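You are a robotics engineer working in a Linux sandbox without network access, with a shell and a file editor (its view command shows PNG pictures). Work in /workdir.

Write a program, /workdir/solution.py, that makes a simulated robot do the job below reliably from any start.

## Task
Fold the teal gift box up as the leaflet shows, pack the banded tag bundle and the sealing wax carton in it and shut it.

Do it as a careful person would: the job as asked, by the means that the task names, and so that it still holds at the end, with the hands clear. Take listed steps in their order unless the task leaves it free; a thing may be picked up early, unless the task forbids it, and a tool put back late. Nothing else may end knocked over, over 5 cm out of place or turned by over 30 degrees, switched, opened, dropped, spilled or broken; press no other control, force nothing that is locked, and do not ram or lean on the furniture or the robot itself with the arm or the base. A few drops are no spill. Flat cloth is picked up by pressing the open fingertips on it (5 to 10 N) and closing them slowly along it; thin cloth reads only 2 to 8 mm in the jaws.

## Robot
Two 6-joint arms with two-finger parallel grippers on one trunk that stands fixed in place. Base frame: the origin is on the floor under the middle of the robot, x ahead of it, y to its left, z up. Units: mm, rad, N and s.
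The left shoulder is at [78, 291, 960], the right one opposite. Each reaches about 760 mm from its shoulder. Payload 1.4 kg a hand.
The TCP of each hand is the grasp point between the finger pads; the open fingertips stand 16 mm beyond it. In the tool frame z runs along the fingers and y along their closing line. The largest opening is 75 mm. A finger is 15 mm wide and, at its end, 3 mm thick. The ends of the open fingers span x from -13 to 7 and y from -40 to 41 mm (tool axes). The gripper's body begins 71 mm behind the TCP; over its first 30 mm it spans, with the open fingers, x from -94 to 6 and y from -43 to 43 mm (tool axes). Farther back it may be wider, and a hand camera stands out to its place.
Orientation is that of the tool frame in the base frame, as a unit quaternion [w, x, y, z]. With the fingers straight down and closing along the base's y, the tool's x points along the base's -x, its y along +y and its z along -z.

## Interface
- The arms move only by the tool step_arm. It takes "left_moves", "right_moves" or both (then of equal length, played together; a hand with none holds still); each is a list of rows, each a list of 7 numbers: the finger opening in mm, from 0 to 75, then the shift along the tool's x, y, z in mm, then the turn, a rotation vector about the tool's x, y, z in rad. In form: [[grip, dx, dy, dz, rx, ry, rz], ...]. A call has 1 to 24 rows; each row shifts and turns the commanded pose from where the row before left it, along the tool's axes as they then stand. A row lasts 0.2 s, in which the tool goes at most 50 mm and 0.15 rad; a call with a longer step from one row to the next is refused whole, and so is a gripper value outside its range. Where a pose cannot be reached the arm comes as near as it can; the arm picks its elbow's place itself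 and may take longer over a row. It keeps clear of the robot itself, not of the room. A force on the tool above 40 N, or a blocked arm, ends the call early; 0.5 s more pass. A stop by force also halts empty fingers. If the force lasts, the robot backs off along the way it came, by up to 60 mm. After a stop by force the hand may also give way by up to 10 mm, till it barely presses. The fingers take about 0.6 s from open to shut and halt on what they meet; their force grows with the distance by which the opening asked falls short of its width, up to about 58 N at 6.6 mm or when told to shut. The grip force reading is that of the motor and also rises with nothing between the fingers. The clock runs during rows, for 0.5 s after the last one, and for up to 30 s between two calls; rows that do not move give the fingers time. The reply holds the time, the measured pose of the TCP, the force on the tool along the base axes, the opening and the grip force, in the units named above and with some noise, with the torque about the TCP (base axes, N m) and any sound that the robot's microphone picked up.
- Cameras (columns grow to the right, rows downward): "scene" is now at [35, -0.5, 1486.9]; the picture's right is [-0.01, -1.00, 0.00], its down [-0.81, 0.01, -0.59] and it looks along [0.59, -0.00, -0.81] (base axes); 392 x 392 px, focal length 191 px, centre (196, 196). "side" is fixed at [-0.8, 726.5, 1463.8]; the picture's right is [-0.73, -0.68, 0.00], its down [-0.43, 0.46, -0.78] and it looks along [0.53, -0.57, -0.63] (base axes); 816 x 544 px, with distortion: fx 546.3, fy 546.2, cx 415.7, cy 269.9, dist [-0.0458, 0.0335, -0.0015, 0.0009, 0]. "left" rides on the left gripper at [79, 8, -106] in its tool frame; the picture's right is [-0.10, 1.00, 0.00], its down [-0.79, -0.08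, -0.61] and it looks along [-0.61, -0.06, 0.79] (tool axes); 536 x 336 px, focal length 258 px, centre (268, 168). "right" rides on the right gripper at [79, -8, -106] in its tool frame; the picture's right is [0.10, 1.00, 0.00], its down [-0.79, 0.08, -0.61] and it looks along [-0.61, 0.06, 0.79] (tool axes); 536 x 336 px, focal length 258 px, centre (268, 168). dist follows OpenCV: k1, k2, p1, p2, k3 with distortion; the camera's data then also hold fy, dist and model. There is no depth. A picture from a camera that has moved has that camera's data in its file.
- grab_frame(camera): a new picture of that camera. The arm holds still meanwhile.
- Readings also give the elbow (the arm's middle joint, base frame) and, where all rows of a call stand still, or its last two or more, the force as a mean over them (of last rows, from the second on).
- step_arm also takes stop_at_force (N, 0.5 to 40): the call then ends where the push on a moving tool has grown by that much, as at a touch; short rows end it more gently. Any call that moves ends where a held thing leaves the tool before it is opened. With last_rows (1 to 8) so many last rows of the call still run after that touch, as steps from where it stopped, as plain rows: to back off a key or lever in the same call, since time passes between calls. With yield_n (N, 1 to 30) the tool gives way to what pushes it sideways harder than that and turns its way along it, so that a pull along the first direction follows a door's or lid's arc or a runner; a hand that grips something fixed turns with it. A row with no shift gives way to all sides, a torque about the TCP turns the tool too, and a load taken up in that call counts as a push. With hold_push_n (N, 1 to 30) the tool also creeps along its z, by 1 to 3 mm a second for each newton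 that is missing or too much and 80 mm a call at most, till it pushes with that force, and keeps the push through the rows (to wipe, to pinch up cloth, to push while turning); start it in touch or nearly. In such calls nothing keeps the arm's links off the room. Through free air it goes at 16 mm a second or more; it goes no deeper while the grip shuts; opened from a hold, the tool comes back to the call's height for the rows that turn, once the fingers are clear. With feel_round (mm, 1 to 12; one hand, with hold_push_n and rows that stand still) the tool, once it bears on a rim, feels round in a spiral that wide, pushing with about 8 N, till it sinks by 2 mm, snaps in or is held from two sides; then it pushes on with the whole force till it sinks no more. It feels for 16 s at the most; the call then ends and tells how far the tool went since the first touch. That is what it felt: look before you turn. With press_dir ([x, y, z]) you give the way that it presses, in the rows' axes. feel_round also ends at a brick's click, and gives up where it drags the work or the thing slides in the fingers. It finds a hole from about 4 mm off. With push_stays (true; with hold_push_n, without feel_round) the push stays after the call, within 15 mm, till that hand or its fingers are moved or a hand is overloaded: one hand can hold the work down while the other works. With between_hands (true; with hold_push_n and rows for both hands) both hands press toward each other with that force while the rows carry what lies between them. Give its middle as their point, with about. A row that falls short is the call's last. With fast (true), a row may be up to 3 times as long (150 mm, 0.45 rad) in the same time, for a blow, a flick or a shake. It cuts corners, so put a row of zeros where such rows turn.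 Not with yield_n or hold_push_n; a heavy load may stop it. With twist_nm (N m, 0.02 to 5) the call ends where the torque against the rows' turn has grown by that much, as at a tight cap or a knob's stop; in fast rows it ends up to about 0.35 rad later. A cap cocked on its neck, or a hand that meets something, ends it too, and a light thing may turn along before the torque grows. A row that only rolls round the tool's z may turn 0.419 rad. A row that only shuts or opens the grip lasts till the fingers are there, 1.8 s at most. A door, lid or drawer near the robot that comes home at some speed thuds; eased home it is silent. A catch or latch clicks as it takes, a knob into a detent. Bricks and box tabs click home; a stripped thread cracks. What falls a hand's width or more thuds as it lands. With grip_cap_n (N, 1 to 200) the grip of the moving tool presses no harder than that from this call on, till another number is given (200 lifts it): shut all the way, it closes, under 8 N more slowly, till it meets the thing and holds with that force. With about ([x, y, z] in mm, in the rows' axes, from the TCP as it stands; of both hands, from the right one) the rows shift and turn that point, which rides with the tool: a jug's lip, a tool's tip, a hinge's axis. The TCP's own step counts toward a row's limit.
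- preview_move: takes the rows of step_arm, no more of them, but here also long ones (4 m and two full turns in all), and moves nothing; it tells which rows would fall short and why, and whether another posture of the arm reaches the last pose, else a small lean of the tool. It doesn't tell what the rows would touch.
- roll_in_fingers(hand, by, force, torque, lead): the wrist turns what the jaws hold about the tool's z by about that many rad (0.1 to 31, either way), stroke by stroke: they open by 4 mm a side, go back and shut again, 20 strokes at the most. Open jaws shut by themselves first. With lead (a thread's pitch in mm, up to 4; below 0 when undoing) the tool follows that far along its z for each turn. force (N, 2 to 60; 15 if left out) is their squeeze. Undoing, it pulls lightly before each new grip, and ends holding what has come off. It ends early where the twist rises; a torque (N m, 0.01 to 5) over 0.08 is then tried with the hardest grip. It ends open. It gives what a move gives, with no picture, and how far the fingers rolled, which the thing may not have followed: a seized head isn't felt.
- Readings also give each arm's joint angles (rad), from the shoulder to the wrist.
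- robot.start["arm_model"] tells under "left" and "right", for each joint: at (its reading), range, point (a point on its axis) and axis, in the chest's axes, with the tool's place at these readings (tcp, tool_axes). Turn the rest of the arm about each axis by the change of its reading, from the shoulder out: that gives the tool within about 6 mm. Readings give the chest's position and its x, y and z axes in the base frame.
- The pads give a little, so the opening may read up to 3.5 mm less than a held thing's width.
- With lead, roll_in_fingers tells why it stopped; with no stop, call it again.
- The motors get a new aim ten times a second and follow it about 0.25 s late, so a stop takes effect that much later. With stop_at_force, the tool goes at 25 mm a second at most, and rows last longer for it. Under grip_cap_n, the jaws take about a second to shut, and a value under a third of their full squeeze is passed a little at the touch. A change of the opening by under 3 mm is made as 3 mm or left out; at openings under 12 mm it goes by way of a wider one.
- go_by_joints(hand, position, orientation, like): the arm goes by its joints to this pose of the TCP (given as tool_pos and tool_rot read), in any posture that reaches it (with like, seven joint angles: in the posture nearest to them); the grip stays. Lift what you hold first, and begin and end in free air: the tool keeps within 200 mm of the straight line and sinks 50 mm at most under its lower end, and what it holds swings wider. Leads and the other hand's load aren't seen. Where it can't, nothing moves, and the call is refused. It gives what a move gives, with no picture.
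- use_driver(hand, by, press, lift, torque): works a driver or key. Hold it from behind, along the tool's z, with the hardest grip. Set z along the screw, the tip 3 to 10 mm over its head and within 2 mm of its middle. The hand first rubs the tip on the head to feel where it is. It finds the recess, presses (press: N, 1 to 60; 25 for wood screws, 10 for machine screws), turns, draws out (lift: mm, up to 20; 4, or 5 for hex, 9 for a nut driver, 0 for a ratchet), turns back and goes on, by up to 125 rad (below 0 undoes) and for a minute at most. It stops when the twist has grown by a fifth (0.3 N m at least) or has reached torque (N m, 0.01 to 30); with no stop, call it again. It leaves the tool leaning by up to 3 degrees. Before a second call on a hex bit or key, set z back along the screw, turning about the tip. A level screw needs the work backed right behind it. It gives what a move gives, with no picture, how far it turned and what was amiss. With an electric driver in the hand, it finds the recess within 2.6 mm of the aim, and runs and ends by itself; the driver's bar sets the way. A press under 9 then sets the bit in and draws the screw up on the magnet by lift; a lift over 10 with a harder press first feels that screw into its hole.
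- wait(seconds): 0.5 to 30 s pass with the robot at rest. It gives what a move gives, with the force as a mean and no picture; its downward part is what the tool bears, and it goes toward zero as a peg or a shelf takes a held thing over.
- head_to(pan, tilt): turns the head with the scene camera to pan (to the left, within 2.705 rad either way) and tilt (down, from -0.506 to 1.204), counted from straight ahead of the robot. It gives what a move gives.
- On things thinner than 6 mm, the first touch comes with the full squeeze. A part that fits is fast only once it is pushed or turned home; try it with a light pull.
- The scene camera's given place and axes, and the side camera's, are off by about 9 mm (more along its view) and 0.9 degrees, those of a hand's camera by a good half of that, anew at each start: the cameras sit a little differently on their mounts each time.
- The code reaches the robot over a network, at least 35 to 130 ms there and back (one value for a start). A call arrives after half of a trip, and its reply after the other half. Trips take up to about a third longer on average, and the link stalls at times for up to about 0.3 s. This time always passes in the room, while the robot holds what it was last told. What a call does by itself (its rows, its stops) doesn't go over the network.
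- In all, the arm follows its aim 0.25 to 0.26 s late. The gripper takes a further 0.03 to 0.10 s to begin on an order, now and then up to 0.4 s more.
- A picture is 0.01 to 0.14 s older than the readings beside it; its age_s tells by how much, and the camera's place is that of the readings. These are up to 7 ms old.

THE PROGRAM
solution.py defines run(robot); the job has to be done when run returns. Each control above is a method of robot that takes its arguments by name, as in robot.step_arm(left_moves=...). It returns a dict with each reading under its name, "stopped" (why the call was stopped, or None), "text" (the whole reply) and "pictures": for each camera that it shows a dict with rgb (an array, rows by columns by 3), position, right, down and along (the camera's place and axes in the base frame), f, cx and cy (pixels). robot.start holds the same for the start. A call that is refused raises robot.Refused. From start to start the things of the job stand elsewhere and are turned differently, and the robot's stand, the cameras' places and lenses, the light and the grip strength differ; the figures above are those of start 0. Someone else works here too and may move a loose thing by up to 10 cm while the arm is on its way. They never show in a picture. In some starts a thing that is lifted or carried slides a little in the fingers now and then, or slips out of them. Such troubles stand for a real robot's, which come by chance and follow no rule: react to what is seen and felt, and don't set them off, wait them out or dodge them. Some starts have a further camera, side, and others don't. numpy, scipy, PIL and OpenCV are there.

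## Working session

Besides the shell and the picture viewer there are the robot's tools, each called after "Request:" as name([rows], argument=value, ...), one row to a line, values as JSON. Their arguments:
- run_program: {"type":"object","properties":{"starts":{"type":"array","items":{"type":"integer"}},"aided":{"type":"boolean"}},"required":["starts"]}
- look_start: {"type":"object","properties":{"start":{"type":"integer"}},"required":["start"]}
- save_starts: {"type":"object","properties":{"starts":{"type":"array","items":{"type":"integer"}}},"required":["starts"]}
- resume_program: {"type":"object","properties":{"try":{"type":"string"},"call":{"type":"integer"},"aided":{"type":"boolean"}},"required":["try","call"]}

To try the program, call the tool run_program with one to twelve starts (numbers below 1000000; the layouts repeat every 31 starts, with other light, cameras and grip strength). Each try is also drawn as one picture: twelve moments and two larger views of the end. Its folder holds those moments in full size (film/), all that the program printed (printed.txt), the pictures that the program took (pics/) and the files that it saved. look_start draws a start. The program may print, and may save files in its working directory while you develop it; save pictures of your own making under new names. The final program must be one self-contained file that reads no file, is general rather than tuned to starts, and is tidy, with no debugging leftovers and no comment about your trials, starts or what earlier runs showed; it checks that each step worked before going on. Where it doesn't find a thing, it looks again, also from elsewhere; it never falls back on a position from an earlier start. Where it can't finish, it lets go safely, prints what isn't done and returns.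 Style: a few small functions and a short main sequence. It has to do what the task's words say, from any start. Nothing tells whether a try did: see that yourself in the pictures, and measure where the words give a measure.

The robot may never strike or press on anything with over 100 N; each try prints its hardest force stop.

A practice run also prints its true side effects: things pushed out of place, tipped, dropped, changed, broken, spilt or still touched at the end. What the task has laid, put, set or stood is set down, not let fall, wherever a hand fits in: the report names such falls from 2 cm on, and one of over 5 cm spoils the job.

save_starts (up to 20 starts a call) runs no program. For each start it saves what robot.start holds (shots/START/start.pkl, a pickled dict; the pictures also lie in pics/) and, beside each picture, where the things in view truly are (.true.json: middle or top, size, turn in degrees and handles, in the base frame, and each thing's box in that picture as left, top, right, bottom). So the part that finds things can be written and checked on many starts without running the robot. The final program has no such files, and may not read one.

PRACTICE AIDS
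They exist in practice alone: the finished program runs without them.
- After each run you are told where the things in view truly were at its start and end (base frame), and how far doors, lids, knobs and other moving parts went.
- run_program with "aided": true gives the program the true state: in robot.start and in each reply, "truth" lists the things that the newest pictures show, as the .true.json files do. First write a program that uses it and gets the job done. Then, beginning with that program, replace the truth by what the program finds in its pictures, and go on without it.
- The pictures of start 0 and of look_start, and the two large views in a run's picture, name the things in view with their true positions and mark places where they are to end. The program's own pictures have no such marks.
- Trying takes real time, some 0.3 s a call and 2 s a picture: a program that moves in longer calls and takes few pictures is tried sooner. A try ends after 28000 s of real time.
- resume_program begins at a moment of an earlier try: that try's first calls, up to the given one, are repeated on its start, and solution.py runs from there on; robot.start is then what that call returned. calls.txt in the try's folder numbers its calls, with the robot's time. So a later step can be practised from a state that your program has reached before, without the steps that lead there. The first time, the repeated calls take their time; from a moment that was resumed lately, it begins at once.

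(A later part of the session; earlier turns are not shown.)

Request:
run_program(starts=[29,60,91], aided=true)

```text
start 29: the program ran to its end; ended at 30 s after 26 calls; force stops 0; side effects: gift box is still touched; gift box right side is still touched; picture: runs/010_start29/film.png
truly, at the start (base frame, mm): teal gift box middle [431.0, 63.0, 751.0], turned 7.0 degrees; banded tag bundle middle [380.0, -225.0, 764.0], turned -121.0 degrees; teal gift box inside top [430.0, 65.0, 753.0], turned 7.0 degrees; sealing wax carton middle [463.0, -281.0, 764.0], turned -128.0 degrees; small order board middle [422.0, -253.0, 753.0], turned -124.0 degrees; teal gift box lid flap middle [391.0, 383.0, 751.0], turned to 0.0 degrees (shut 90.0, open 0.0); teal gift box left front ear middle [326.0, -63.0, 751.0], turned to -0.0 degrees (shut 90.0, open 0.0); teal gift box inner wall middle [451.0, -105.0, 751.0], turned to 0.0 degrees (shut 90.0, open 0.0); teal gift box wall top middle [448.0, -77.0, 751.0], turned to -0.0 degrees (shut 90.0, open 0.0); teal gift box left lid wing middle [295.0, 271.0, 751.0], turned to 0.0 degrees (shut 90.0, open 0.0); teal gift box front wall middle [444.0, -48.0, 751.0], turned to -0.0 degrees (shut 90.0, open 0.0); teal gift box lid middle [404.0, 281.0, 751.0], turned to 0.0 degrees (shut 90.0, open 0.0); teal gift box left side middle [312.0, 49.0, 751.0], turned to 0.0 degrees (shut 90.0, open 0.0); teal gift box right lid wing middle [512.0, 298.0, 751.0], turned to 0.0 degrees (shut 90.0, open 0.0); teal gift box left back ear middle [298.0, 160.0, 751.0], turned to 0.0 degrees (shut 90.0, open 0.0); teal gift box right front ear middle [563.0, -34.0, 751.0], turned to -0.0 degrees (shut 90.0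, open 0.0)
truly, at the end (base frame, mm): teal gift box middle [431.0, 64.0, 751.0], turned 7.0 degrees; banded tag bundle middle [380.0, -225.0, 764.0], turned -121.0 degrees; teal gift box inside top [431.0, 65.0, 753.0], turned 7.0 degrees; sealing wax carton middle [463.0, -281.0, 764.0], turned -128.0 degrees; teal gift box left side middle [312.0, 49.0, 752.0], turned to 0.6 degrees (shut 90.0, open 0.0); teal gift box right side middle [550.0, 78.0, 751.0], turned to -0.0 degrees (shut 90.0, open 0.0); teal gift box right front ear middle [563.0, -34.0, 752.0], turned to 0.0 degrees (shut 90.0, open 0.0); teal gift box front wall middle [444.0, -48.0, 751.0], turned to 0.0 degrees (shut 90.0, open 0.0); teal gift box left back ear middle [299.0, 160.0, 752.0], turned to 0.0 degrees (shut 90.0, open 0.0); teal gift box wall top middle [448.0, -77.0, 752.0], turned to -0.0 degrees (shut 90.0, open 0.0); teal gift box left front ear middle [326.0, -63.0, 752.0], turned to 0.0 degrees (shut 90.0, open 0.0); teal gift box back wall middle [417.0, 175.0, 751.0], turned to 0.0 degrees (shut 90.0, open 0.0); teal gift box inner wall middle [451.0, -105.0, 752.0], turned to -0.0 degrees (shut 90.0, open 0.0); teal gift box right back ear middle [536.0, 189.0, 752.0], turned to 0.0 degrees (shut 90.0, open 0.0); teal gift box left lid wing middle [295.0, 271.0, 752.0], turned to -0.0 degrees (shut 90.0, open 0.0); teal gift box lid middle [404.0, 281.0, 752.0], turned to -0.0 degrees (shut 90.0, open 0.0)
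truly, parts that move: teal gift box lid flap turns from 90 (shut) to 0 (open) degrees: 0 at the start, 0 to 0 on the way, 0 at the end; teal gift box left front ear turns from 90 (shut) to 0 (open) degrees: -0 at the start, -0 to -0 on the way, 0 at the end; teal gift box inner wall turns from 90 (shut) to 0 (open) degrees: 0 at the start, 0 to 0 on the way, -0 at the end; teal gift box wall top turns from 90 (shut) to 0 (open) degrees: -0 at the start, -0 to -0 on the way, -0 at the end; teal gift box left lid wing turns from 90 (shut) to 0 (open) degrees: 0 at the start, 0 to 0 on the way, -0 at the end; teal gift box front wall turns from 90 (shut) to 0 (open) degrees: -0 at the start, -0 to -0 on the way, 0 at the end; teal gift box lid turns from 90 (shut) to 0 (open) degrees: 0 at the start, 0 to 0 on the way, -0 at the end; teal gift box left side turns from 90 (shut) to 0 (open) degrees: 0 at the start, 0 to 6 on the way, 0.6 at the end
  look l 133/185 dp[-4.7 2.1 -3.2] sd[0.8 1.7 2.1] at[-129.3 71.4 103.5]
  look r 158/178 dp[1.2 5.0 2.1] sd[0.9 0.8 1.2] at[70.4 -20.8 104.0]
  look l 67/140 dp[-2.8 4.0 -4.3] sd[0.5 1.1 1.6] at[-149.9 10.6 18.9]
7 8s  l at[-148.3 11.6 0.7] e[-0.3 1.6 1.7] F[-1 1 4] g75 
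7 8s  r at[67.9 -27.6 3.4] e[-2.1 -2.6 0.4] F[-7 -1 18] g75 
MARK 7
8 9s  l at[-143.2 12.7 0.2] e[-11.2 2.7 1.2] F[-4 3 2] g75 
9 11s a0 l at[-141.9 12.3 1.2] e[3.1 2.3 0.7] F[-3 -1 -1] g75 
10 12s a3 l at[-141.9 12.3 1.5] e[3.0 2.3 -1.7] F[-1 -2 -2] g75 
11 13s a8 l at[-141.8 12.5 3.6] e[2.7 2.5 -4.0] F[-4 1 -3] g75 ls=3
12 14s a15 l at[-141.2 12.5 7.2] e[2.1 2.5 -6.5] F[-3 0 -4] g75 ls=6
13 15s a25 l at[-116.6 4.8 20.8] e[23.6 -5.2 -1.3] F[1 0 -1] g75 ls=1
   SHORT left ['row 2 (row 2: the arm would meet the other arm; short by 4.0 mm and 0.017 rad)']
14 16s  l at[-116.8 4.8 22.3] e[18.9 -5.2 -7.4] F[-2 3 -1] g75 ls=1
  look l 66/163 dp[-3.7 3.8 -4.9] sd[0.6 1.1 1.4] at[-117.8 4.0 21.7]
MARK 15
   SHORT left ['row 1 (row 1: the arm would meet the other arm; short by 8.0 mm and 0.052 rad)']
16 18s u-110 l at[-99.7 4.1 27.2] e[10.3 -5.9 -0.8] F[-1 0 -1] g40 ls=1
17 19s u-130 l at[-125.9 8.9 32.0] e[4.1 -1.1 4.0] F[2 -1 -1] g40 ls=1
   SHORT left ['row 3 (row 3: the arm would meet the other arm; short by 8.0 mm and 0.0 rad)']
18 20s u-96 l at[-109.5 7.7 33.8] e[-13.5 -2.3 5.8] F[-2 3 0] g40 ls=1
19 22s u-130 l at[-131.8 10.9 28.1] e[-1.8 0.9 0.1] F[-2 5 2] g40 ls=1
   SHORT left ['row 2 (row 2: the arm would meet the other arm; short by 4.0 mm and 0.0 rad)']
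20 23s u-80 l at[-114.8 11.2 27.9] e[-34.8 1.2 -0.1] F[-2 3 1] g40 ls=1
21 24s u-125 l at[-124.6 8.6 25.7] e[0.4 -1.4 -2.3] F[2 -3 -1] g40 ls=1
   SHORT left ['row 2 (row 2: the arm would meet the other arm; short by 9.0 mm and 0.0 rad)']
22 25s u-65 l at[-112.6 7.3 30.1] e[-47.6 -2.7 2.1] F[-2 2 0] g40 ls=1
23 26s u-120 l at[-121.7 11.2 24.1] e[-1.7 1.2 -3.9] F[2 -3 -2] g40 ls=1
  look l 49/145 dp[-3.2 4.6 -4.6] sd[0.5 1.3 1.6] at[-122.0 11.9 23.8]
ls=1
real 128.9477927684784

start 60: the program ran to its end; ended at 29 s after 26 calls; force stops 0; side effects: gift box is still touched; gift box right side is still touched; picture: runs/010_start60/film.png
truly, at the start (base frame, mm): teal gift box middle [431.0, 63.0, 751.0], turned 7.0 degrees; banded tag bundle middle [380.0, -225.0, 764.0], turned -121.0 degrees; teal gift box inside top [430.0, 65.0, 753.0], turned 7.0 degrees; sealing wax carton middle [463.0, -281.0, 764.0], turned -128.0 degrees; teal gift box lid flap middle [391.0, 383.0, 751.0], turned to 0.0 degrees (shut 90.0, open 0.0); small order board middle [422.0, -253.0, 753.0], turned -124.0 degrees; teal gift box left lid wing middle [295.0, 271.0, 751.0], turned to 0.0 degrees (shut 90.0, open 0.0); teal gift box lid middle [404.0, 281.0, 751.0], turned to 0.0 degrees (shut 90.0, open 0.0); teal gift box left front ear middle [326.0, -63.0, 751.0], turned to -0.0 degrees (shut 90.0, open 0.0); teal gift box inner wall middle [451.0, -105.0, 751.0], turned to 0.0 degrees (shut 90.0, open 0.0); teal gift box wall top middle [448.0, -77.0, 751.0], turned to -0.0 degrees (shut 90.0, open 0.0); teal gift box front wall middle [444.0, -48.0, 751.0], turned to -0.0 degrees (shut 90.0, open 0.0); teal gift box right lid wing middle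 [512.0, 298.0, 751.0], turned to 0.0 degrees (shut 90.0, open 0.0); teal gift box left back ear middle [298.0, 160.0, 751.0], turned to 0.0 degrees (shut 90.0, open 0.0); teal gift box back wall middle [417.0, 175.0, 751.0], turned to -0.0 degrees (shut 90.0, open 0.0); teal gift box left side middle [312.0, 49.0, 751.0], turned to 0.0 degrees (shut 90.0, open 0.0)
truly, at the end (base frame, mm): teal gift box middle [431.0, 64.0, 751.0], turned 7.0 degrees; banded tag bundle middle [380.0, -225.0, 764.0], turned -121.0 degrees; teal gift box inside top [431.0, 65.0, 753.0], turned 7.0 degrees; sealing wax carton middle [463.0, -281.0, 764.0], turned -128.0 degrees; teal gift box left side middle [312.0, 49.0, 752.0], turned to 1.2 degrees (shut 90.0, open 0.0); teal gift box right side middle [550.0, 78.0, 751.0], turned to -0.0 degrees (shut 90.0, open 0.0); teal gift box right front ear middle [563.0, -34.0, 752.0], turned to 0.0 degrees (shut 90.0, open 0.0); teal gift box front wall middle [444.0, -48.0, 751.0], turned to 0.0 degrees (shut 90.0, open 0.0); teal gift box left back ear middle [299.0, 160.0, 752.0], turned to 0.0 degrees (shut 90.0, open 0.0); teal gift box wall top middle [448.0, -77.0, 752.0], turned to -0.0 degrees (shut 90.0, open 0.0); teal gift box left front ear middle [326.0, -63.0, 752.0], turned to -0.0 degrees (shut 90.0, open 0.0); teal gift box back wall middle [417.0, 175.0, 751.0], turned to 0.0 degrees (shut 90.0, open 0.0); teal gift box right back ear middle [536.0, 189.0, 752.0], turned to 0.0 degrees (shut 90.0, open 0.0); teal gift box inner wall middle [451.0, -105.0, 752.0], turned to -0.0 degrees (shut 90.0, open 0.0); teal gift box left lid wing middle [295.0, 271.0, 752.0], turned to -0.0 degrees (shut 90.0, open 0.0); teal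 gift box lid middle [404.0, 281.0, 752.0], turned to -0.0 degrees (shut 90.0, open 0.0)
truly, parts that move: teal gift box lid flap turns from 90 (shut) to 0 (open) degrees: 0 at the start, 0 to 0 on the way, 0 at the end; teal gift box left lid wing turns from 90 (shut) to 0 (open) degrees: 0 at the start, 0 to 0 on the way, -0 at the end; teal gift box lid turns from 90 (shut) to 0 (open) degrees: 0 at the start, 0 to 0 on the way, -0 at the end; teal gift box left front ear turns from 90 (shut) to 0 (open) degrees: -0 at the start, -0 to -0 on the way, -0 at the end; teal gift box inner wall turns from 90 (shut) to 0 (open) degrees: 0 at the start, 0 to 0 on the way, -0 at the end; teal gift box wall top turns from 90 (shut) to 0 (open) degrees: -0 at the start, -0 to -0 on the way, -0 at the end; teal gift box front wall turns from 90 (shut) to 0 (open) degrees: -0 at the start, -0 to -0 on the way, 0 at the end; teal gift box right lid wing turns from 90 (shut) to 0 (open) degrees: 0 at the start, 0 to 0 on the way, 0 at the end
  look l 151/198 dp[-5.3 0.8 -4.6] sd[0.9 1.5 2.2] at[-131.0 70.7 106.6]
  look r 161/182 dp[1.3 3.2 3.3] sd[0.9 0.9 1.2] at[71.3 -22.2 105.4]
  look l 76/170 dp[-2.5 3.1 -6.1] sd[0.5 1.2 1.4] at[-150.1 11.2 21.4]
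7 7s  l at[-148.1 11.3 0.7] e[-0.1 1.3 1.2] F[-0 -0 3] g75 
7 7s  r at[68.4 -27.9 4.5] e[-1.6 -2.9 1.5] F[-1 -0 19] g75 
MARK 7
8 9s  l at[-143.1 11.2 0.3] e[-11.1 1.2 0.8] F[-5 2 3] g75 
9 10s a0 l at[-142.4 11.3 1.1] e[2.6 1.3 0.1] F[-1 -2 -1] g75 
10 11s a3 l at[-142.2 10.9 2.5] e[2.7 0.9 -1.2] F[-1 -4 -2] g75 ls=1
11 12s a8 l at[-130.6 9.1 8.8] e[13.9 -0.9 0.7] F[-0 0 -4] g75 ls=1
12 13s a15 l at[-124.3 5.9 13.9] e[19.0 -4.1 -0.3] F[-0 0 -2] g75 ls=1
13 15s a25 l at[-124.2 5.8 14.0] e[16.0 -4.2 -8.6] F[-0 -0 -2] g75 ls=1
   SHORT left ['row 2 (row 2: the arm would meet the other arm; short by 3.0 mm and 0.017 rad)']
14 16s  l at[-123.9 5.6 14.2] e[11.9 -4.4 -16.0] F[-0 -0 -2] g75 ls=1
  look l 65/175 dp[-3.4 3.4 -6.6] sd[0.6 1.1 1.5] at[-125.0 5.1 13.8]
MARK 15
   SHORT left ['row 1 (row 1: the arm would meet the other arm; short by 7.0 mm and 0.087 rad)']
16 17s u-110 l at[-106.6 4.3 22.0] e[3.4 -5.7 -6.0] F[-1 -1 -2] g40 ls=1
17 18s u-130 l at[-127.9 10.6 28.1] e[2.1 0.6 0.1] F[2 -3 -1] g40 ls=1
18 19s u-96 l at[-93.4 11.1 30.0] e[2.6 1.1 2.0] F[-2 3 1] g40 ls=1
   SHORT left ['row 2 (row 2: the arm would meet the other arm; short by 9.0 mm and 0.0 rad)']
19 20s u-130 l at[-98.2 8.6 29.2] e[31.8 -1.4 1.2] F[2 -1 -0] g40 ls=1
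20 21s u-80 l at[-79.3 10.7 28.2] e[0.7 0.7 0.2] F[-4 5 0] g40 ls=1
   SHORT left ['row 3 (row 3: the arm would meet the other arm; short by 5.0 mm and 0.0 rad)']
21 22s u-125 l at[-102.3 9.2 27.4] e[22.7 -0.8 -0.6] F[2 -2 -1] g40 ls=1
   SHORT left ['row 4 (row 4: the arm would meet the other arm; short by 9.0 mm and 0.0 rad)']
22 24s u-65 l at[-73.8 11.0 28.0] e[-8.8 1.0 -0.0] F[-2 3 1] g40 ls=1
   SHORT left ['row 4 (row 4: the arm would meet the other arm; short by 9.0 mm and 0.0 rad)']
23 25s u-120 l at[-100.2 9.8 27.0] e[19.8 -0.2 -1.0] F[2 -3 -2] g40 ls=1
  look l 52/175 dp[-2.2 3.1 -5.9] sd[1.1 1.7 1.6] at[-99.9 9.6 27.3]
ls=1
real 129.93865084648132

start 91: the program ran to its end; ended at 33 s after 26 calls; force stops 0; side effects: gift box is still touched; gift box right side is still touched; picture: runs/010_start91/film.png
truly, at the start (base frame, mm): teal gift box middle [431.0, 63.0, 751.0], turned 7.0 degrees; banded tag bundle middle [380.0, -225.0, 764.0], turned -121.0 degrees; teal gift box inside top [430.0, 65.0, 753.0], turned 7.0 degrees; sealing wax carton middle [463.0, -281.0, 764.0], turned -128.0 degrees; teal gift box left side middle [312.0, 49.0, 751.0], turned to 0.0 degrees (shut 90.0, open 0.0); teal gift box left back ear middle [298.0, 160.0, 751.0], turned to 0.0 degrees (shut 90.0, open 0.0); teal gift box back wall middle [417.0, 175.0, 751.0], turned to -0.0 degrees (shut 90.0, open 0.0); teal gift box left front ear middle [326.0, -63.0, 751.0], turned to -0.0 degrees (shut 90.0, open 0.0); teal gift box left lid wing middle [295.0, 271.0, 751.0], turned to 0.0 degrees (shut 90.0, open 0.0); teal gift box front wall middle [444.0, -48.0, 751.0], turned to -0.0 degrees (shut 90.0, open 0.0); teal gift box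 lid middle [404.0, 281.0, 751.0], turned to 0.0 degrees (shut 90.0, open 0.0); teal gift box wall top middle [448.0, -77.0, 751.0], turned to -0.0 degrees (shut 90.0, open 0.0); teal gift box right side middle [549.0, 78.0, 751.0], turned to 0.0 degrees (shut 90.0, open 0.0); teal gift box right back ear middle [536.0, 189.0, 751.0], turned to 0.0 degrees (shut 90.0, open 0.0); teal gift box inner wall middle [451.0, -105.0, 751.0], turned to 0.0 degrees (shut 90.0, open 0.0); teal gift box right lid wing middle [512.0, 298.0, 751.0], turned to 0.0 degrees (shut 90.0, open 0.0)
truly, at the end (base frame, mm): teal gift box middle [431.0, 64.0, 751.0], turned 7.0 degrees; banded tag bundle middle [380.0, -225.0, 764.0], turned -121.0 degrees; teal gift box inside top [431.0, 66.0, 753.0], turned 7.0 degrees; sealing wax carton middle [463.0, -281.0, 764.0], turned -128.0 degrees; teal gift box left side middle [312.0, 50.0, 752.0], turned to 0.5 degrees (shut 90.0, open 0.0); teal gift box right side middle [550.0, 78.0, 751.0], turned to -0.0 degrees (shut 90.0, open 0.0); teal gift box right front ear middle [563.0, -34.0, 752.0], turned to 0.0 degrees (shut 90.0, open 0.0); teal gift box front wall middle [444.0, -48.0, 752.0], turned to 0.0 degrees (shut 90.0, open 0.0); teal gift box left back ear middle [300.0, 161.0, 752.0], turned to 0.0 degrees (shut 90.0, open 0.0); teal gift box wall top middle [448.0, -76.0, 752.0], turned to -0.0 degrees (shut 90.0, open 0.0); teal gift box left front ear middle [326.0, -62.0, 752.0], turned to 0.0 degrees (shut 90.0, open 0.0); teal gift box inner wall middle [451.0, -104.0, 752.0], turned to -0.0 degrees (shut 90.0, open 0.0); teal gift box right back ear middle [537.0, 189.0, 752.0], turned to 0.0 degrees (shut 90.0,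 open 0.0); teal gift box back wall middle [418.0, 175.0, 751.0], turned to 0.0 degrees (shut 90.0, open 0.0); teal gift box left lid wing middle [297.0, 272.0, 752.0], turned to 0.0 degrees (shut 90.0, open 0.0); teal gift box lid middle [406.0, 282.0, 752.0], turned to -0.0 degrees (shut 90.0, open 0.0)
truly, parts that move: teal gift box left side turns from 90 (shut) to 0 (open) degrees: 0 at the start, 0 to 1.6 on the way, 0.5 at the end; teal gift box left back ear turns from 90 (shut) to 0 (open) degrees: 0 at the start, 0 to 0 on the way, 0 at the end; teal gift box back wall turns from 90 (shut) to 0 (open) degrees: -0 at the start, -0 to -0 on the way, 0 at the end; teal gift box left front ear turns from 90 (shut) to 0 (open) degrees: -0 at the start, -0 to -0 on the way, 0 at the end; teal gift box left lid wing turns from 90 (shut) to 0 (open) degrees: 0 at the start, 0 to 0 on the way, 0 at the end; teal gift box front wall turns from 90 (shut) to 0 (open) degrees: -0 at the start, -0 to -0 on the way, 0 at the end; teal gift box lid turns from 90 (shut) to 0 (open) degrees: 0 at the start, 0 to 0 on the way, -0 at the end; teal gift box wall top turns from 90 (shut) to 0 (open) degrees: -0 at the start, -0 to -0 on the way, -0 at the end
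  look l 164/199 dp[-3.2 0.5 -7.6] sd[1.0 1.5 2.0] at[-132.2 71.0 110.9]
  look r 168/186 dp[1.4 4.8 3.0] sd[0.9 0.8 1.1] at[70.0 -19.2 102.3]
  look l 107/173 dp[-1.1 2.7 -8.5] sd[0.4 1.0 1.3] at[-151.3 10.9 18.4]
7 9s  l at[-148.7 11.9 0.2] e[-0.7 1.9 0.2] F[-2 2 1] g75 
7 9s  r at[68.9 -26.6 4.2] e[-1.1 -1.6 1.2] F[-6 -3 17] g75 
MARK 7
8 10s  l at[-141.9 9.7 -0.4] e[-9.9 -0.3 -0.4] F[-5 3 3] g75 
9 12s a0 l at[-140.6 10.3 2.4] e[4.4 0.3 0.9] F[-3 -4 -2] g75 ls=1
10 13s a3 l at[-140.4 10.1 3.8] e[4.5 0.1 -0.4] F[-4 -7 -3] g75 ls=2
11 14s a8 l at[-117.4 2.5 20.0] e[27.1 -7.5 11.4] F[-1 -0 -1] g75 
12 15s a15 l at[-115.5 5.2 23.7] e[27.8 -4.8 9.0] F[0 -0 -2] g75 
13 16s a25 l at[-115.1 7.1 29.1] e[25.1 -2.9 6.0] F[-1 -1 -2] g75 
14 17s  l at[-127.1 8.7 33.1] e[8.7 -1.3 2.3] F[0 0 -1] g75 
  look l 84/174 dp[-2.0 3.6 -8.7] sd[0.7 1.1 1.5] at[-127.9 8.6 32.8]
MARK 15
16 19s u-110 l at[-106.4 5.9 30.9] e[3.6 -4.1 2.9] F[0 -0 2] g40 
17 20s u-130 l at[-130.0 11.6 27.6] e[-0.0 1.6 -0.4] F[2 -2 -2] g40 
18 21s u-96 l at[-93.3 9.3 28.9] e[2.7 -0.7 0.9] F[-2 3 1] g40 
19 22s u-130 l at[-130.0 11.1 27.5] e[0.0 1.1 -0.5] F[2 -2 -2] g40 
20 24s u-80 l at[-78.3 10.3 28.3] e[1.7 0.3 0.3] F[-2 4 2] g40 
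21 26s u-125 l at[-124.8 9.4 28.6] e[0.2 -0.6 0.6] F[2 -3 -1] g40 
22 28s u-65 l at[-62.6 8.6 28.8] e[2.4 -1.4 0.8] F[-2 4 2] g40 
23 29s u-120 l at[-119.4 9.4 27.4] e[0.6 -0.6 -0.6] F[2 -2 -1] g40 
  look l 70/174 dp[-1.5 3.5 -8.6] sd[0.6 1.0 1.5] at[-119.6 10.1 27.2]

real 142.39449977874756
```

```bash
cd /workdir; ls -la dev; wc -l dev/*.py; ls runs
```

```text
total 100
drwxr-xr-x 2 agent agent 4096 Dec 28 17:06 .
drwxr-xr-x 9 agent agent 4096 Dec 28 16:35 ..
-rw-r--r-- 1 agent agent  923 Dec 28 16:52 an3.py
-rw-r--r-- 1 agent agent 1319 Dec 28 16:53 an3b.py
-rw-r--r-- 1 agent agent 1563 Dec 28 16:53 an3c.py
-rw-r--r-- 1 agent agent 1934 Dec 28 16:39 avg.py
-rw-r--r-- 1 agent agent 1082 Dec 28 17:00 body.py
-rwxr-xr-x 1 agent agent  171 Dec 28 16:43 build.sh
-rw-r--r-- 1 agent agent 3034 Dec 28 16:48 devlib.py
-rw-r--r-- 1 agent agent  671 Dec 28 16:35 e1.py
-rw-r--r-- 1 agent agent 1202 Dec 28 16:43 e2.py
-rw-r--r-- 1 agent agent 1065 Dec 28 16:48 e3.py
-rw-r--r-- 1 agent agent 1173 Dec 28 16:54 e4.py
-rw-r--r-- 1 agent agent 1097 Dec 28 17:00 e5.py
-rw-r--r-- 1 agent agent 1157 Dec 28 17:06 e6.py
-rw-r--r-- 1 agent agent 3551 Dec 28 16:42 fing.py
-rw-r--r-- 1 agent agent 4427 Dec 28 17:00 fit.py
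-rw-r--r-- 1 agent agent 1752 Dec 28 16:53 kin.py
-rw-r--r-- 1 agent agent 2767 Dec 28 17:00 model.py
-rw-r--r-- 1 agent agent 2115 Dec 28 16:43 mount.py
-rw-r--r-- 1 agent agent  237 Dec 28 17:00 off.py
-rwxr-xr-x 1 agent agent  687 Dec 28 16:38 sheet.py
-rw-r--r-- 1 agent agent 4972 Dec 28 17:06 vrig.py
   15 dev/an3.py
   21 dev/an3b.py
   26 dev/an3c.py
   36 dev/avg.py
   17 dev/body.py
   52 dev/devlib.py
   16 dev/e1.py
   25 dev/e2.py
   21 dev/e3.py
   25 dev/e4.py
   24 dev/e5.py
   25 dev/e6.py
   50 dev/fing.py
   63 dev/fit.py
   42 dev/kin.py
   51 dev/model.py
   24 dev/mount.py
    4 dev/off.py
   13 dev/sheet.py
   78 dev/vrig.py
  628 total
003_start18
004_start18
005_start29
006_start29
007_start13
007_start22
007_start29
008_start29
009_start29
010_start29
010_start60
010_start91
```

```bash
cd /workdir/dev; cat kin.py devlib.py model.py vrig.py build.sh
```

```text
import numpy as np
from scipy.spatial.transform import Rotation as Rot
def rv(v): return Rot.from_rotvec(v).as_matrix()
def Rz(a): return rv([0,0,a])
def Ry(a): return rv([0,a,0])
def Rx(a): return rv([a,0,0])
LO=np.array([-2.583,-1.536,0.035,-1.536,0.035,-2.059]); HI=np.array([3.019,2.059,3.054,1.536,3.107,2.059])
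def chain(side,q):
    """q: six joints. returns dict of points and tool frame (base frame)"""
    s=1 if side=='left' else -1
    R=Rz(-s*q[0]); p=np.array([60,300*s,960.])+R@[20,0,0]
    P=[p]
    R=R@Ry(q[1]); p=p+R@[0,0,264]; P.append(p)
    R=R@Ry(q[2]); p=p+R@[-60,0,245]; P.append(p)
    R=R@Ry(q[3]); p=p+R@[0,0,73.9]; P.append(p)
    R=R@Rx(-s*(q[4]-np.pi/2)); 
    R=R@Rz(-s*q[5]); P.append(p+R@[0,0,95]); p=p+R@[44.0,0,166.4]
    return P,p,R

def ik(side,p,R):
    """returns q, margin (rad; negative = unreachable)"""
    s=1 if side=='left' else -1
    w=p-R@[44.0,0,166.4]-[60,300*s,960.]
    a=np.arctan2(w[1],w[0])
    M=Rz(-a)@R
    tilt=-np.arcsin(np.clip(M[1,2],-1,1)); pitch=np.arctan2(M[0,2],M[2,2])%(2*np.pi); roll=np.arctan2(M[1,0],M[1,1])
    x=np.hypot(w[0],w[1])-20-73.9*np.sin(pitch); z=w[2]-73.9*np.cos(pitch)
    L1,L2=264,np.hypot(60,245); d=np.hypot(x,z)
    c=(d*d-L1*L1-L2*L2)/(2*L1*L2)
    e=np.arccos(np.clip(c,-1,1))
    q2=np.arctan2(x,z)-np.arctan2(L2*np.sin(e),L1+L2*np.cos(e))
    q3=e+np.arctan2(60,245)
    q=np.array([-s*a,q2,q3,pitch-q2-q3,np.pi/2-s*tilt,-s*roll])
    m=min((q-LO).min(),(HI-q).min(),(L1+L2-d)/100)
    return q,m
DOWN=np.diag([-1.,1,-1])
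def jac(side,q):
    _,p,R=chain(side,q); J=np.zeros((6,6))
    for j in range(6):
        d=np.array(q,float); d[j]+=1e-5; _,p1,R1=chain(side,d)
        J[:,j]=np.r_[(p1-p)/1000,Rot.from_matrix(R1@R.T).as_rotvec()]/1e-5
    return J
import pickle, time
def quat_R(q): return Rot.from_quat([q[1],q[2],q[3],q[0]]).as_matrix()
def log_R(R): return Rot.from_matrix(R).as_rotvec()
def A(*a): return np.array(a,float)
def fmt(v,n=1): return '['+' '.join(f'{x:.{n}f}' for x in v)+']'
class Rig:
    def __init__(s,robot):
        s.robot=robot; s.log=[]; s.n=0; s.truth={}
        s.take(robot.start)
        s.cmd={h:(s.p[h].copy(),s.R[h].copy()) for h in('left','right')}
        s.grip={h:round(robot.start[h+'_gripper_width']) for h in('left','right')}
    def take(s,r):
        if 'left_tool_pos' in r:
            s.r=r
            s.p={h:np.array(r[h+'_tool_pos']) for h in('left','right')}
            s.R={h:quat_R(r[h+'_tool_rot']) for h in('left','right')}
            s.F={h:np.array(r.get(h+'_mean force',r[h+'_wrist_force'])) for h in('left','right')}
        for t in r.get('truth') or []: s.truth[t['name'].replace('teal gift box ','')]=t
        s.log.append({k:v for k,v in r.items() if k!='pictures'}); s.log[-1]['cmd']=dict(getattr(s,'cmd',{}))
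    def save(s): pickle.dump(s.log,open('log.pkl','wb'))
    def rows(s,h,way,step,turn):
        p,R=s.cmd[h]; g=s.grip[h]; out=[]
        for w in way:
            p1=p if w[0] is None else np.array(w[0],float); R1=R if len(w)<2 or w[1] is None else w[1]
            if len(w)>2 and w[2] is not None: g=w[2]
            r=log_R(R.T@R1); n=max(1,int(np.ceil(max(np.linalg.norm(p1-p)/step,np.linalg.norm(r)/turn)-1e-6)))
            d=(p1-p)/n
            for i in range(n):
                out.append([float(g),*map(float,R.T@d),*map(float,r/n)]); R=R@rv(r/n)
            p=p1
        s.cmd[h]=(p,R); s.grip[h]=g
        return out
    def go(s,left=None,right=None,step=45,turn=.14,tag='',**kw):
        m={h:s.rows(h,w,step,turn) for h,w in(('left',left),('right',right)) if w}
        n=max(map(len,m.values()))
        for h in m: m[h]+=[[float(s.grip[h]),0,0,0,0,0,0]]*(n-len(m[h]))
        for i in range(0,n,24):
            r=s.robot.step_arm(**{h+'_moves':v[i:i+24] for h,v in m.items()},**kw); s.take(r); s.n+=1
            if r['stopped']: print('   STOP',r['stopped']); break
        for h in m if tag is not None else (): print(f"{s.n} {r['time']:.1f} {tag} {h[0]} p{fmt(s.p[h])} e{fmt(s.p[h]-s.cmd[h][0])} er{fmt(np.degrees(log_R(s.R[h]@s.cmd[h][1].T)))} F{fmt(s.F[h])} g{r[h+'_gripper_width']}",s.angles(), r.get('sound',''))
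        return r
    def angles(s):
        return ' '.join(f"{''.join(w[0] for w in n.split())}={t['now']:.0f}" for n,t in s.truth.items() if 'now' in t and abs(t['now'])>.5)
    def pic(s,cam):
        r=s.robot.grab_frame(camera=cam); s.take(r); s.n+=1
        return r['pictures'][cam]
    def box(s):
        t=s.truth['teal gift box']; return np.array(t['centre'][:2]+[750.]),Rz(np.radians(t['yaw']))
def tool(yaw=0,lean=0,toward=0):
    """fingers down, turned by yaw (deg) about vertical, then tips swung by lean (deg) toward the heading `toward`"""
    t=np.radians(toward)
    return rv(np.radians(lean)*A(np.sin(t),-np.cos(t),0))@Rz(np.radians(yaw))@DOWN
import cv2
HALF = 1.4          # half the card's thickness
def _mirror(poly): return [(-u, v) for u, v in poly][::-1]
def _both(half): return half + _mirror(half)
def _panels():
    P = {'base': (None, None, None, _both([(94, -86.6), (94, 86.6)]))}
    P['front'] = ('base', (0, -86.6), (-1, 0), _both([(95, -137.6), (95, -86.6)]))
    P['top'] = ('front', (0, -137.6), (-1, 0), _both([(91.5, -144.3), (91.5, -137.6)]))
    P['inner'] = ('top', (0, -144.3), (-1, 0), _both([(88, -192), (91, -144.3)]))
    P['back'] = ('base', (0, 86.6), (1, 0), _both([(94, 86.6), (94, 137.6)]))
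    P['lid'] = ('back', (0, 137.6), (1, 0), _both([(89.6, 137.6), (89.6, 300.6)]))
    P['flap'] = ('lid', (0, 300.6), (1, 0), _both([(85, 300.6), (73, 343)]))
    ear = [(98, 83.3), (143.3, 83.3), (143.3, 121), (133.5, 141.3), (98, 141.3)]
    for n, s in (('far', 1), ('near', -1)):
        f = (lambda p: p) if s > 0 else _mirror
        P[n] = ('base', (94 * s, 0), (0, -s), f([(94, -83.3), (145.2, -83.3), (145.2, 83.3), (94, 83.3)]))
        P[n + '_front_ear'] = (n, (0, -83.3), (-1, 0), f([(u, -v) for u, v in ear][::-1]))
        P[n + '_back_ear'] = (n, (0, 83.3), (1, 0), f(ear))
        P[n + '_wing'] = ('lid', (89.6 * s, 0), (0, -s), f([(89.6, 144), (101, 148), (113, 159), (124, 175), (132.5, 192), (132.5, 277), (89.6, 294)]))
        P[n + '_tab'] = ('inner', (0, -192), (-1, 0), f([(35, -195), (66, -195), (67.5, -192), (33.5, -192)]))
    return P
PANELS = _panels()
def frames(ang):
    """4x4 from the flat blank to the folded box, for each panel"""
    out = {}
    for n, (parent, piv, ax, _) in PANELS.items():
        T = np.eye(4)
        if parent:
            R = rv(np.radians(ang.get(n, 0)) * np.array([*ax, 0.])); p = np.array([*piv, 0.])
            T[:3, :3] = R; T[:3, 3] = p - R @ p
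            T = out[parent] @ T
        out[n] = T
    return out
def pose(p, R):
    T = np.eye(4); T[:3, :3] = R; T[:3, 3] = p
    return T
def app(T, P): return np.asarray(P, float) @ T[:3, :3].T + T[:3, 3]
inv = np.linalg.inv
def cam_pose(c): return pose(c['position'], Rot.from_matrix(np.array([c['right'], c['down'], c['along']]).T).as_matrix())
def project(c, Q):
    z = np.maximum(Q[..., 2:], 5)
    return Q[..., :2] / z * c['f'] + [c['cx'] - .5, c['cy'] - .5]
def draw(c, T, ang, k=2):
    im = cv2.resize(c['rgb'][..., ::-1], None, fx=k, fy=k, interpolation=cv2.INTER_CUBIC)
    for n, F in frames(ang).items():
        poly = np.array(PANELS[n][3], float)
        Q = app(T @ F, np.c_[poly, np.full(len(poly), HALF)])
        for a, b in zip(Q, np.roll(Q, 1, 0)):
            if min(a[2], b[2]) > 10:
                cv2.line(im, *[tuple(int(v) for v in ((project(c, x) + .5) * k - .5) * 16) for x in (a, b)], (0, 0, 255), 1, cv2.LINE_AA, 4)
    return im
import os
SHORT={'left side':'near','right side':'far','front wall':'front','wall top':'top','inner wall':'inner','back wall':'back','lid':'lid','lid flap':'flap',
 'left front ear':'near_front_ear','right front ear':'far_front_ear','left back ear':'near_back_ear','right back ear':'far_back_ear','left lid wing':'near_wing','right lid wing':'far_wing'}
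TIP=16
STICK=A(4,10,8,6,6,5)/1000
KP=A(80,80,80,10,10,10)
L,R_='left','right'
def fk(h,q): return pose(*chain(h,q)[1:])
class W:
    def __init__(s,P,R,g=None,pt=(0,0,TIP),F=(0,0,0),step=42):
        s.P,s.R,s.g,s.pt,s.F,s.step=A(*P),R,g,A(*pt),A(*F),step
class V(Rig):
    """aided rig: box pose and angles from truth, hand error from vision"""
    KEYS=('M','dp','dR','B','cmd','grip','n','truth','des','slack','bias','force','cal')
    def __init__(s,robot,state=None):
        Rig.__init__(s,robot)
        if state: s.__dict__.update(pickle.load(open(state,'rb'))); s.take(robot.start); return
        s.M={h:fit_mount(robot.start['pictures'][h],h)[0] for h in(L,R_)}
        s.dp={h:np.zeros(3) for h in s.M}; s.dR={h:np.eye(3) for h in s.M}; s.cal=None
        s.des={h:s.q(h) for h in s.M}; s.cmd={h:fk(h,s.q(h)) for h in s.M}
        s.slack={h:np.zeros(6) for h in s.M}; s.bias={h:np.zeros(6) for h in s.M}; s.force={h:np.zeros(3) for h in s.M}
        s.setB()
    def q(s,h): return ik(h,s.p[h],s.R[h])[0]
    def mark(s):
        pickle.dump({k:s.__dict__[k] for k in s.KEYS},open(f'state{s.n}.pkl','wb')); print('MARK',s.n)
    def setB(s):
        p,R=s.box(); s.B=pose(p,R)
    def ang(s): return {SHORT[n]:t['now'] for n,t in s.truth.items() if n in SHORT}
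    def true(s,h,X=None):
        X=pose(s.p[h],s.R[h]) if X is None else X
        return pose(X[:3,3]+s.dp[h],s.dR[h]@X[:3,:3])
    def at(s,h,pt=(0,0,TIP)): return app(inv(s.B)@s.true(h),pt)
    def look(s,h,use=True,pt=(0,0,TIP)):
        c=s.pic(h); s.setB(); B=s.B@pose([0,0,HALF],np.eye(3))
        T,_,I=fit(c,inv(s.true(h)@s.M[h])@B,s.ang(),sig_r=.05 if not s.dp[h].any() else .012,sig_t=6 if not s.dp[h].any() else 2)
        X=B@inv(s.M[h]@T); dp=X[:3,3]-s.p[h]; dR=X[:3,:3]@s.R[h].T
        if use: s.dp[h]=dp; s.dR[h]=dR
        print(f"  look {h[0]} {I['good']}/{I['seen']} dp{fmt(dp)} sd{fmt(np.sqrt(np.diag(I['cov']))[3:6])} at{fmt(app(inv(s.B)@X,pt))}")
        cv2.imwrite(f'fit{s.n:03d}_{h}.png',draw(c,T,s.ang(),1))
    def plan(s,h,way):
        X=inv(s.B)@s.true(h,fk(h,s.des[h])); F0=s.force[h]; out=[]
        for w in way:
            p0=app(X,w.pt); R0=X[:3,:3]; R1=R0 if w.R is None else w.R; r=log_R(R1@R0.T); F1=s.B[:3,:3]@w.F
            if w.g is not None: s.grip[h]=w.g
            tcp=np.linalg.norm(w.P-R1@w.pt-X[:3,3])
            n=max(1,int(np.ceil(max(np.linalg.norm(w.P-p0)/w.step,tcp/40,np.linalg.norm(r)/.12,np.linalg.norm(F1-F0)/3)-1e-6)))
            for i in range(1,n+1):
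                Ri=rv(r*i/n)@R0; X=pose(p0+(w.P-p0)*i/n-Ri@w.pt,Ri); Y=s.B@X
                q,m=ik(h,Y[:3,3]-s.dp[h],s.dR[h].T@Y[:3,:3])
                if m<0: print('   UNREACHABLE',h,fmt(w.P,0),fmt(q,2))
                F=F0+(F1-F0)*i/n; s.slack[h]=np.clip(s.slack[h]+(q-s.des[h])/.002,-1,1); s.des[h]=q
                tau=jac(h,q).T@np.r_[F,np.cross(Y[:3,:3]@w.pt/1000,F)]
                C=fk(h,q+STICK*s.slack[h]+s.bias[h]+tau/KP); D=inv(s.cmd[h])@C
                k=int(max(np.linalg.norm(D[:3,3])/49,np.linalg.norm(log_R(D[:3,:3]))/.148))+1
                for j in range(k,0,-1):
                    D=inv(s.cmd[h])@C; t=np.round(D[:3,3]/j,1); a=np.round(log_R(D[:3,:3])/j,3)
                    s.cmd[h]=s.cmd[h]@pose(t,rv(a)); out.append([float(s.grip[h]),*map(float,t),*map(float,a)])
            F0=F1
        s.force[h]=F0
        return out
    def go(s,left=None,right=None,tag='',free=False,**kw):
        ways={h:w if isinstance(w,list) else [w] for h,w in((L,left),(R_,right)) if w}
        q0={h:s.q(h) for h in ways}
        m={h:s.plan(h,w) for h,w in ways.items()}; n=max(map(len,m.values()))
        for h in m: m[h]+=[[float(s.grip[h]),0,0,0,0,0,0]]*(n-len(m[h]))
        for i in range(0,n,24):
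            r=s.robot.step_arm(**{h+'_moves':v[i:i+24] for h,v in m.items()},**kw); s.take(r); s.n+=1
            if r['stopped']: print('   STOP',r['stopped']); break
        for h,w in ways.items():
            short=[v for k,v in r.items() if k.startswith(h+' hand')]
            if short or r['stopped']:
                print('   SHORT',h,short); s.des[h]=s.q(h); s.force[h]=np.zeros(3); s.cmd[h]=fk(h,s.des[h]+STICK*s.slack[h]+s.bias[h])
            e=s.des[h]-s.q(h)
            if free: s.bias[h]+=.7*e*(abs(s.q(h)-q0[h])>.004)
            if tag is not None: print(f"{s.n} {r['time']:.0f}s {tag} {h[0]} at{fmt(s.at(h,w[-1].pt))} e{fmt(s.at(h,w[-1].pt)-w[-1].P)} F{fmt(s.B[:3,:3].T@s.F[h],0)} g{r[h+'_gripper_width']:.0f}",s.angles(),*[f'{k}:{v}' for k,v in r.items() if 'sound' in k or 'hear' in k])
        return r

def variant(): return int(os.getcwd().split('start')[-1].split('_')[0])//31
#!/bin/bash
cd /workdir; cat dev/kin.py dev/devlib.py dev/model.py dev/fit.py dev/mount.py dev/vrig.py "$@" > solution.py; python3 -m py_compile solution.py && echo built
```

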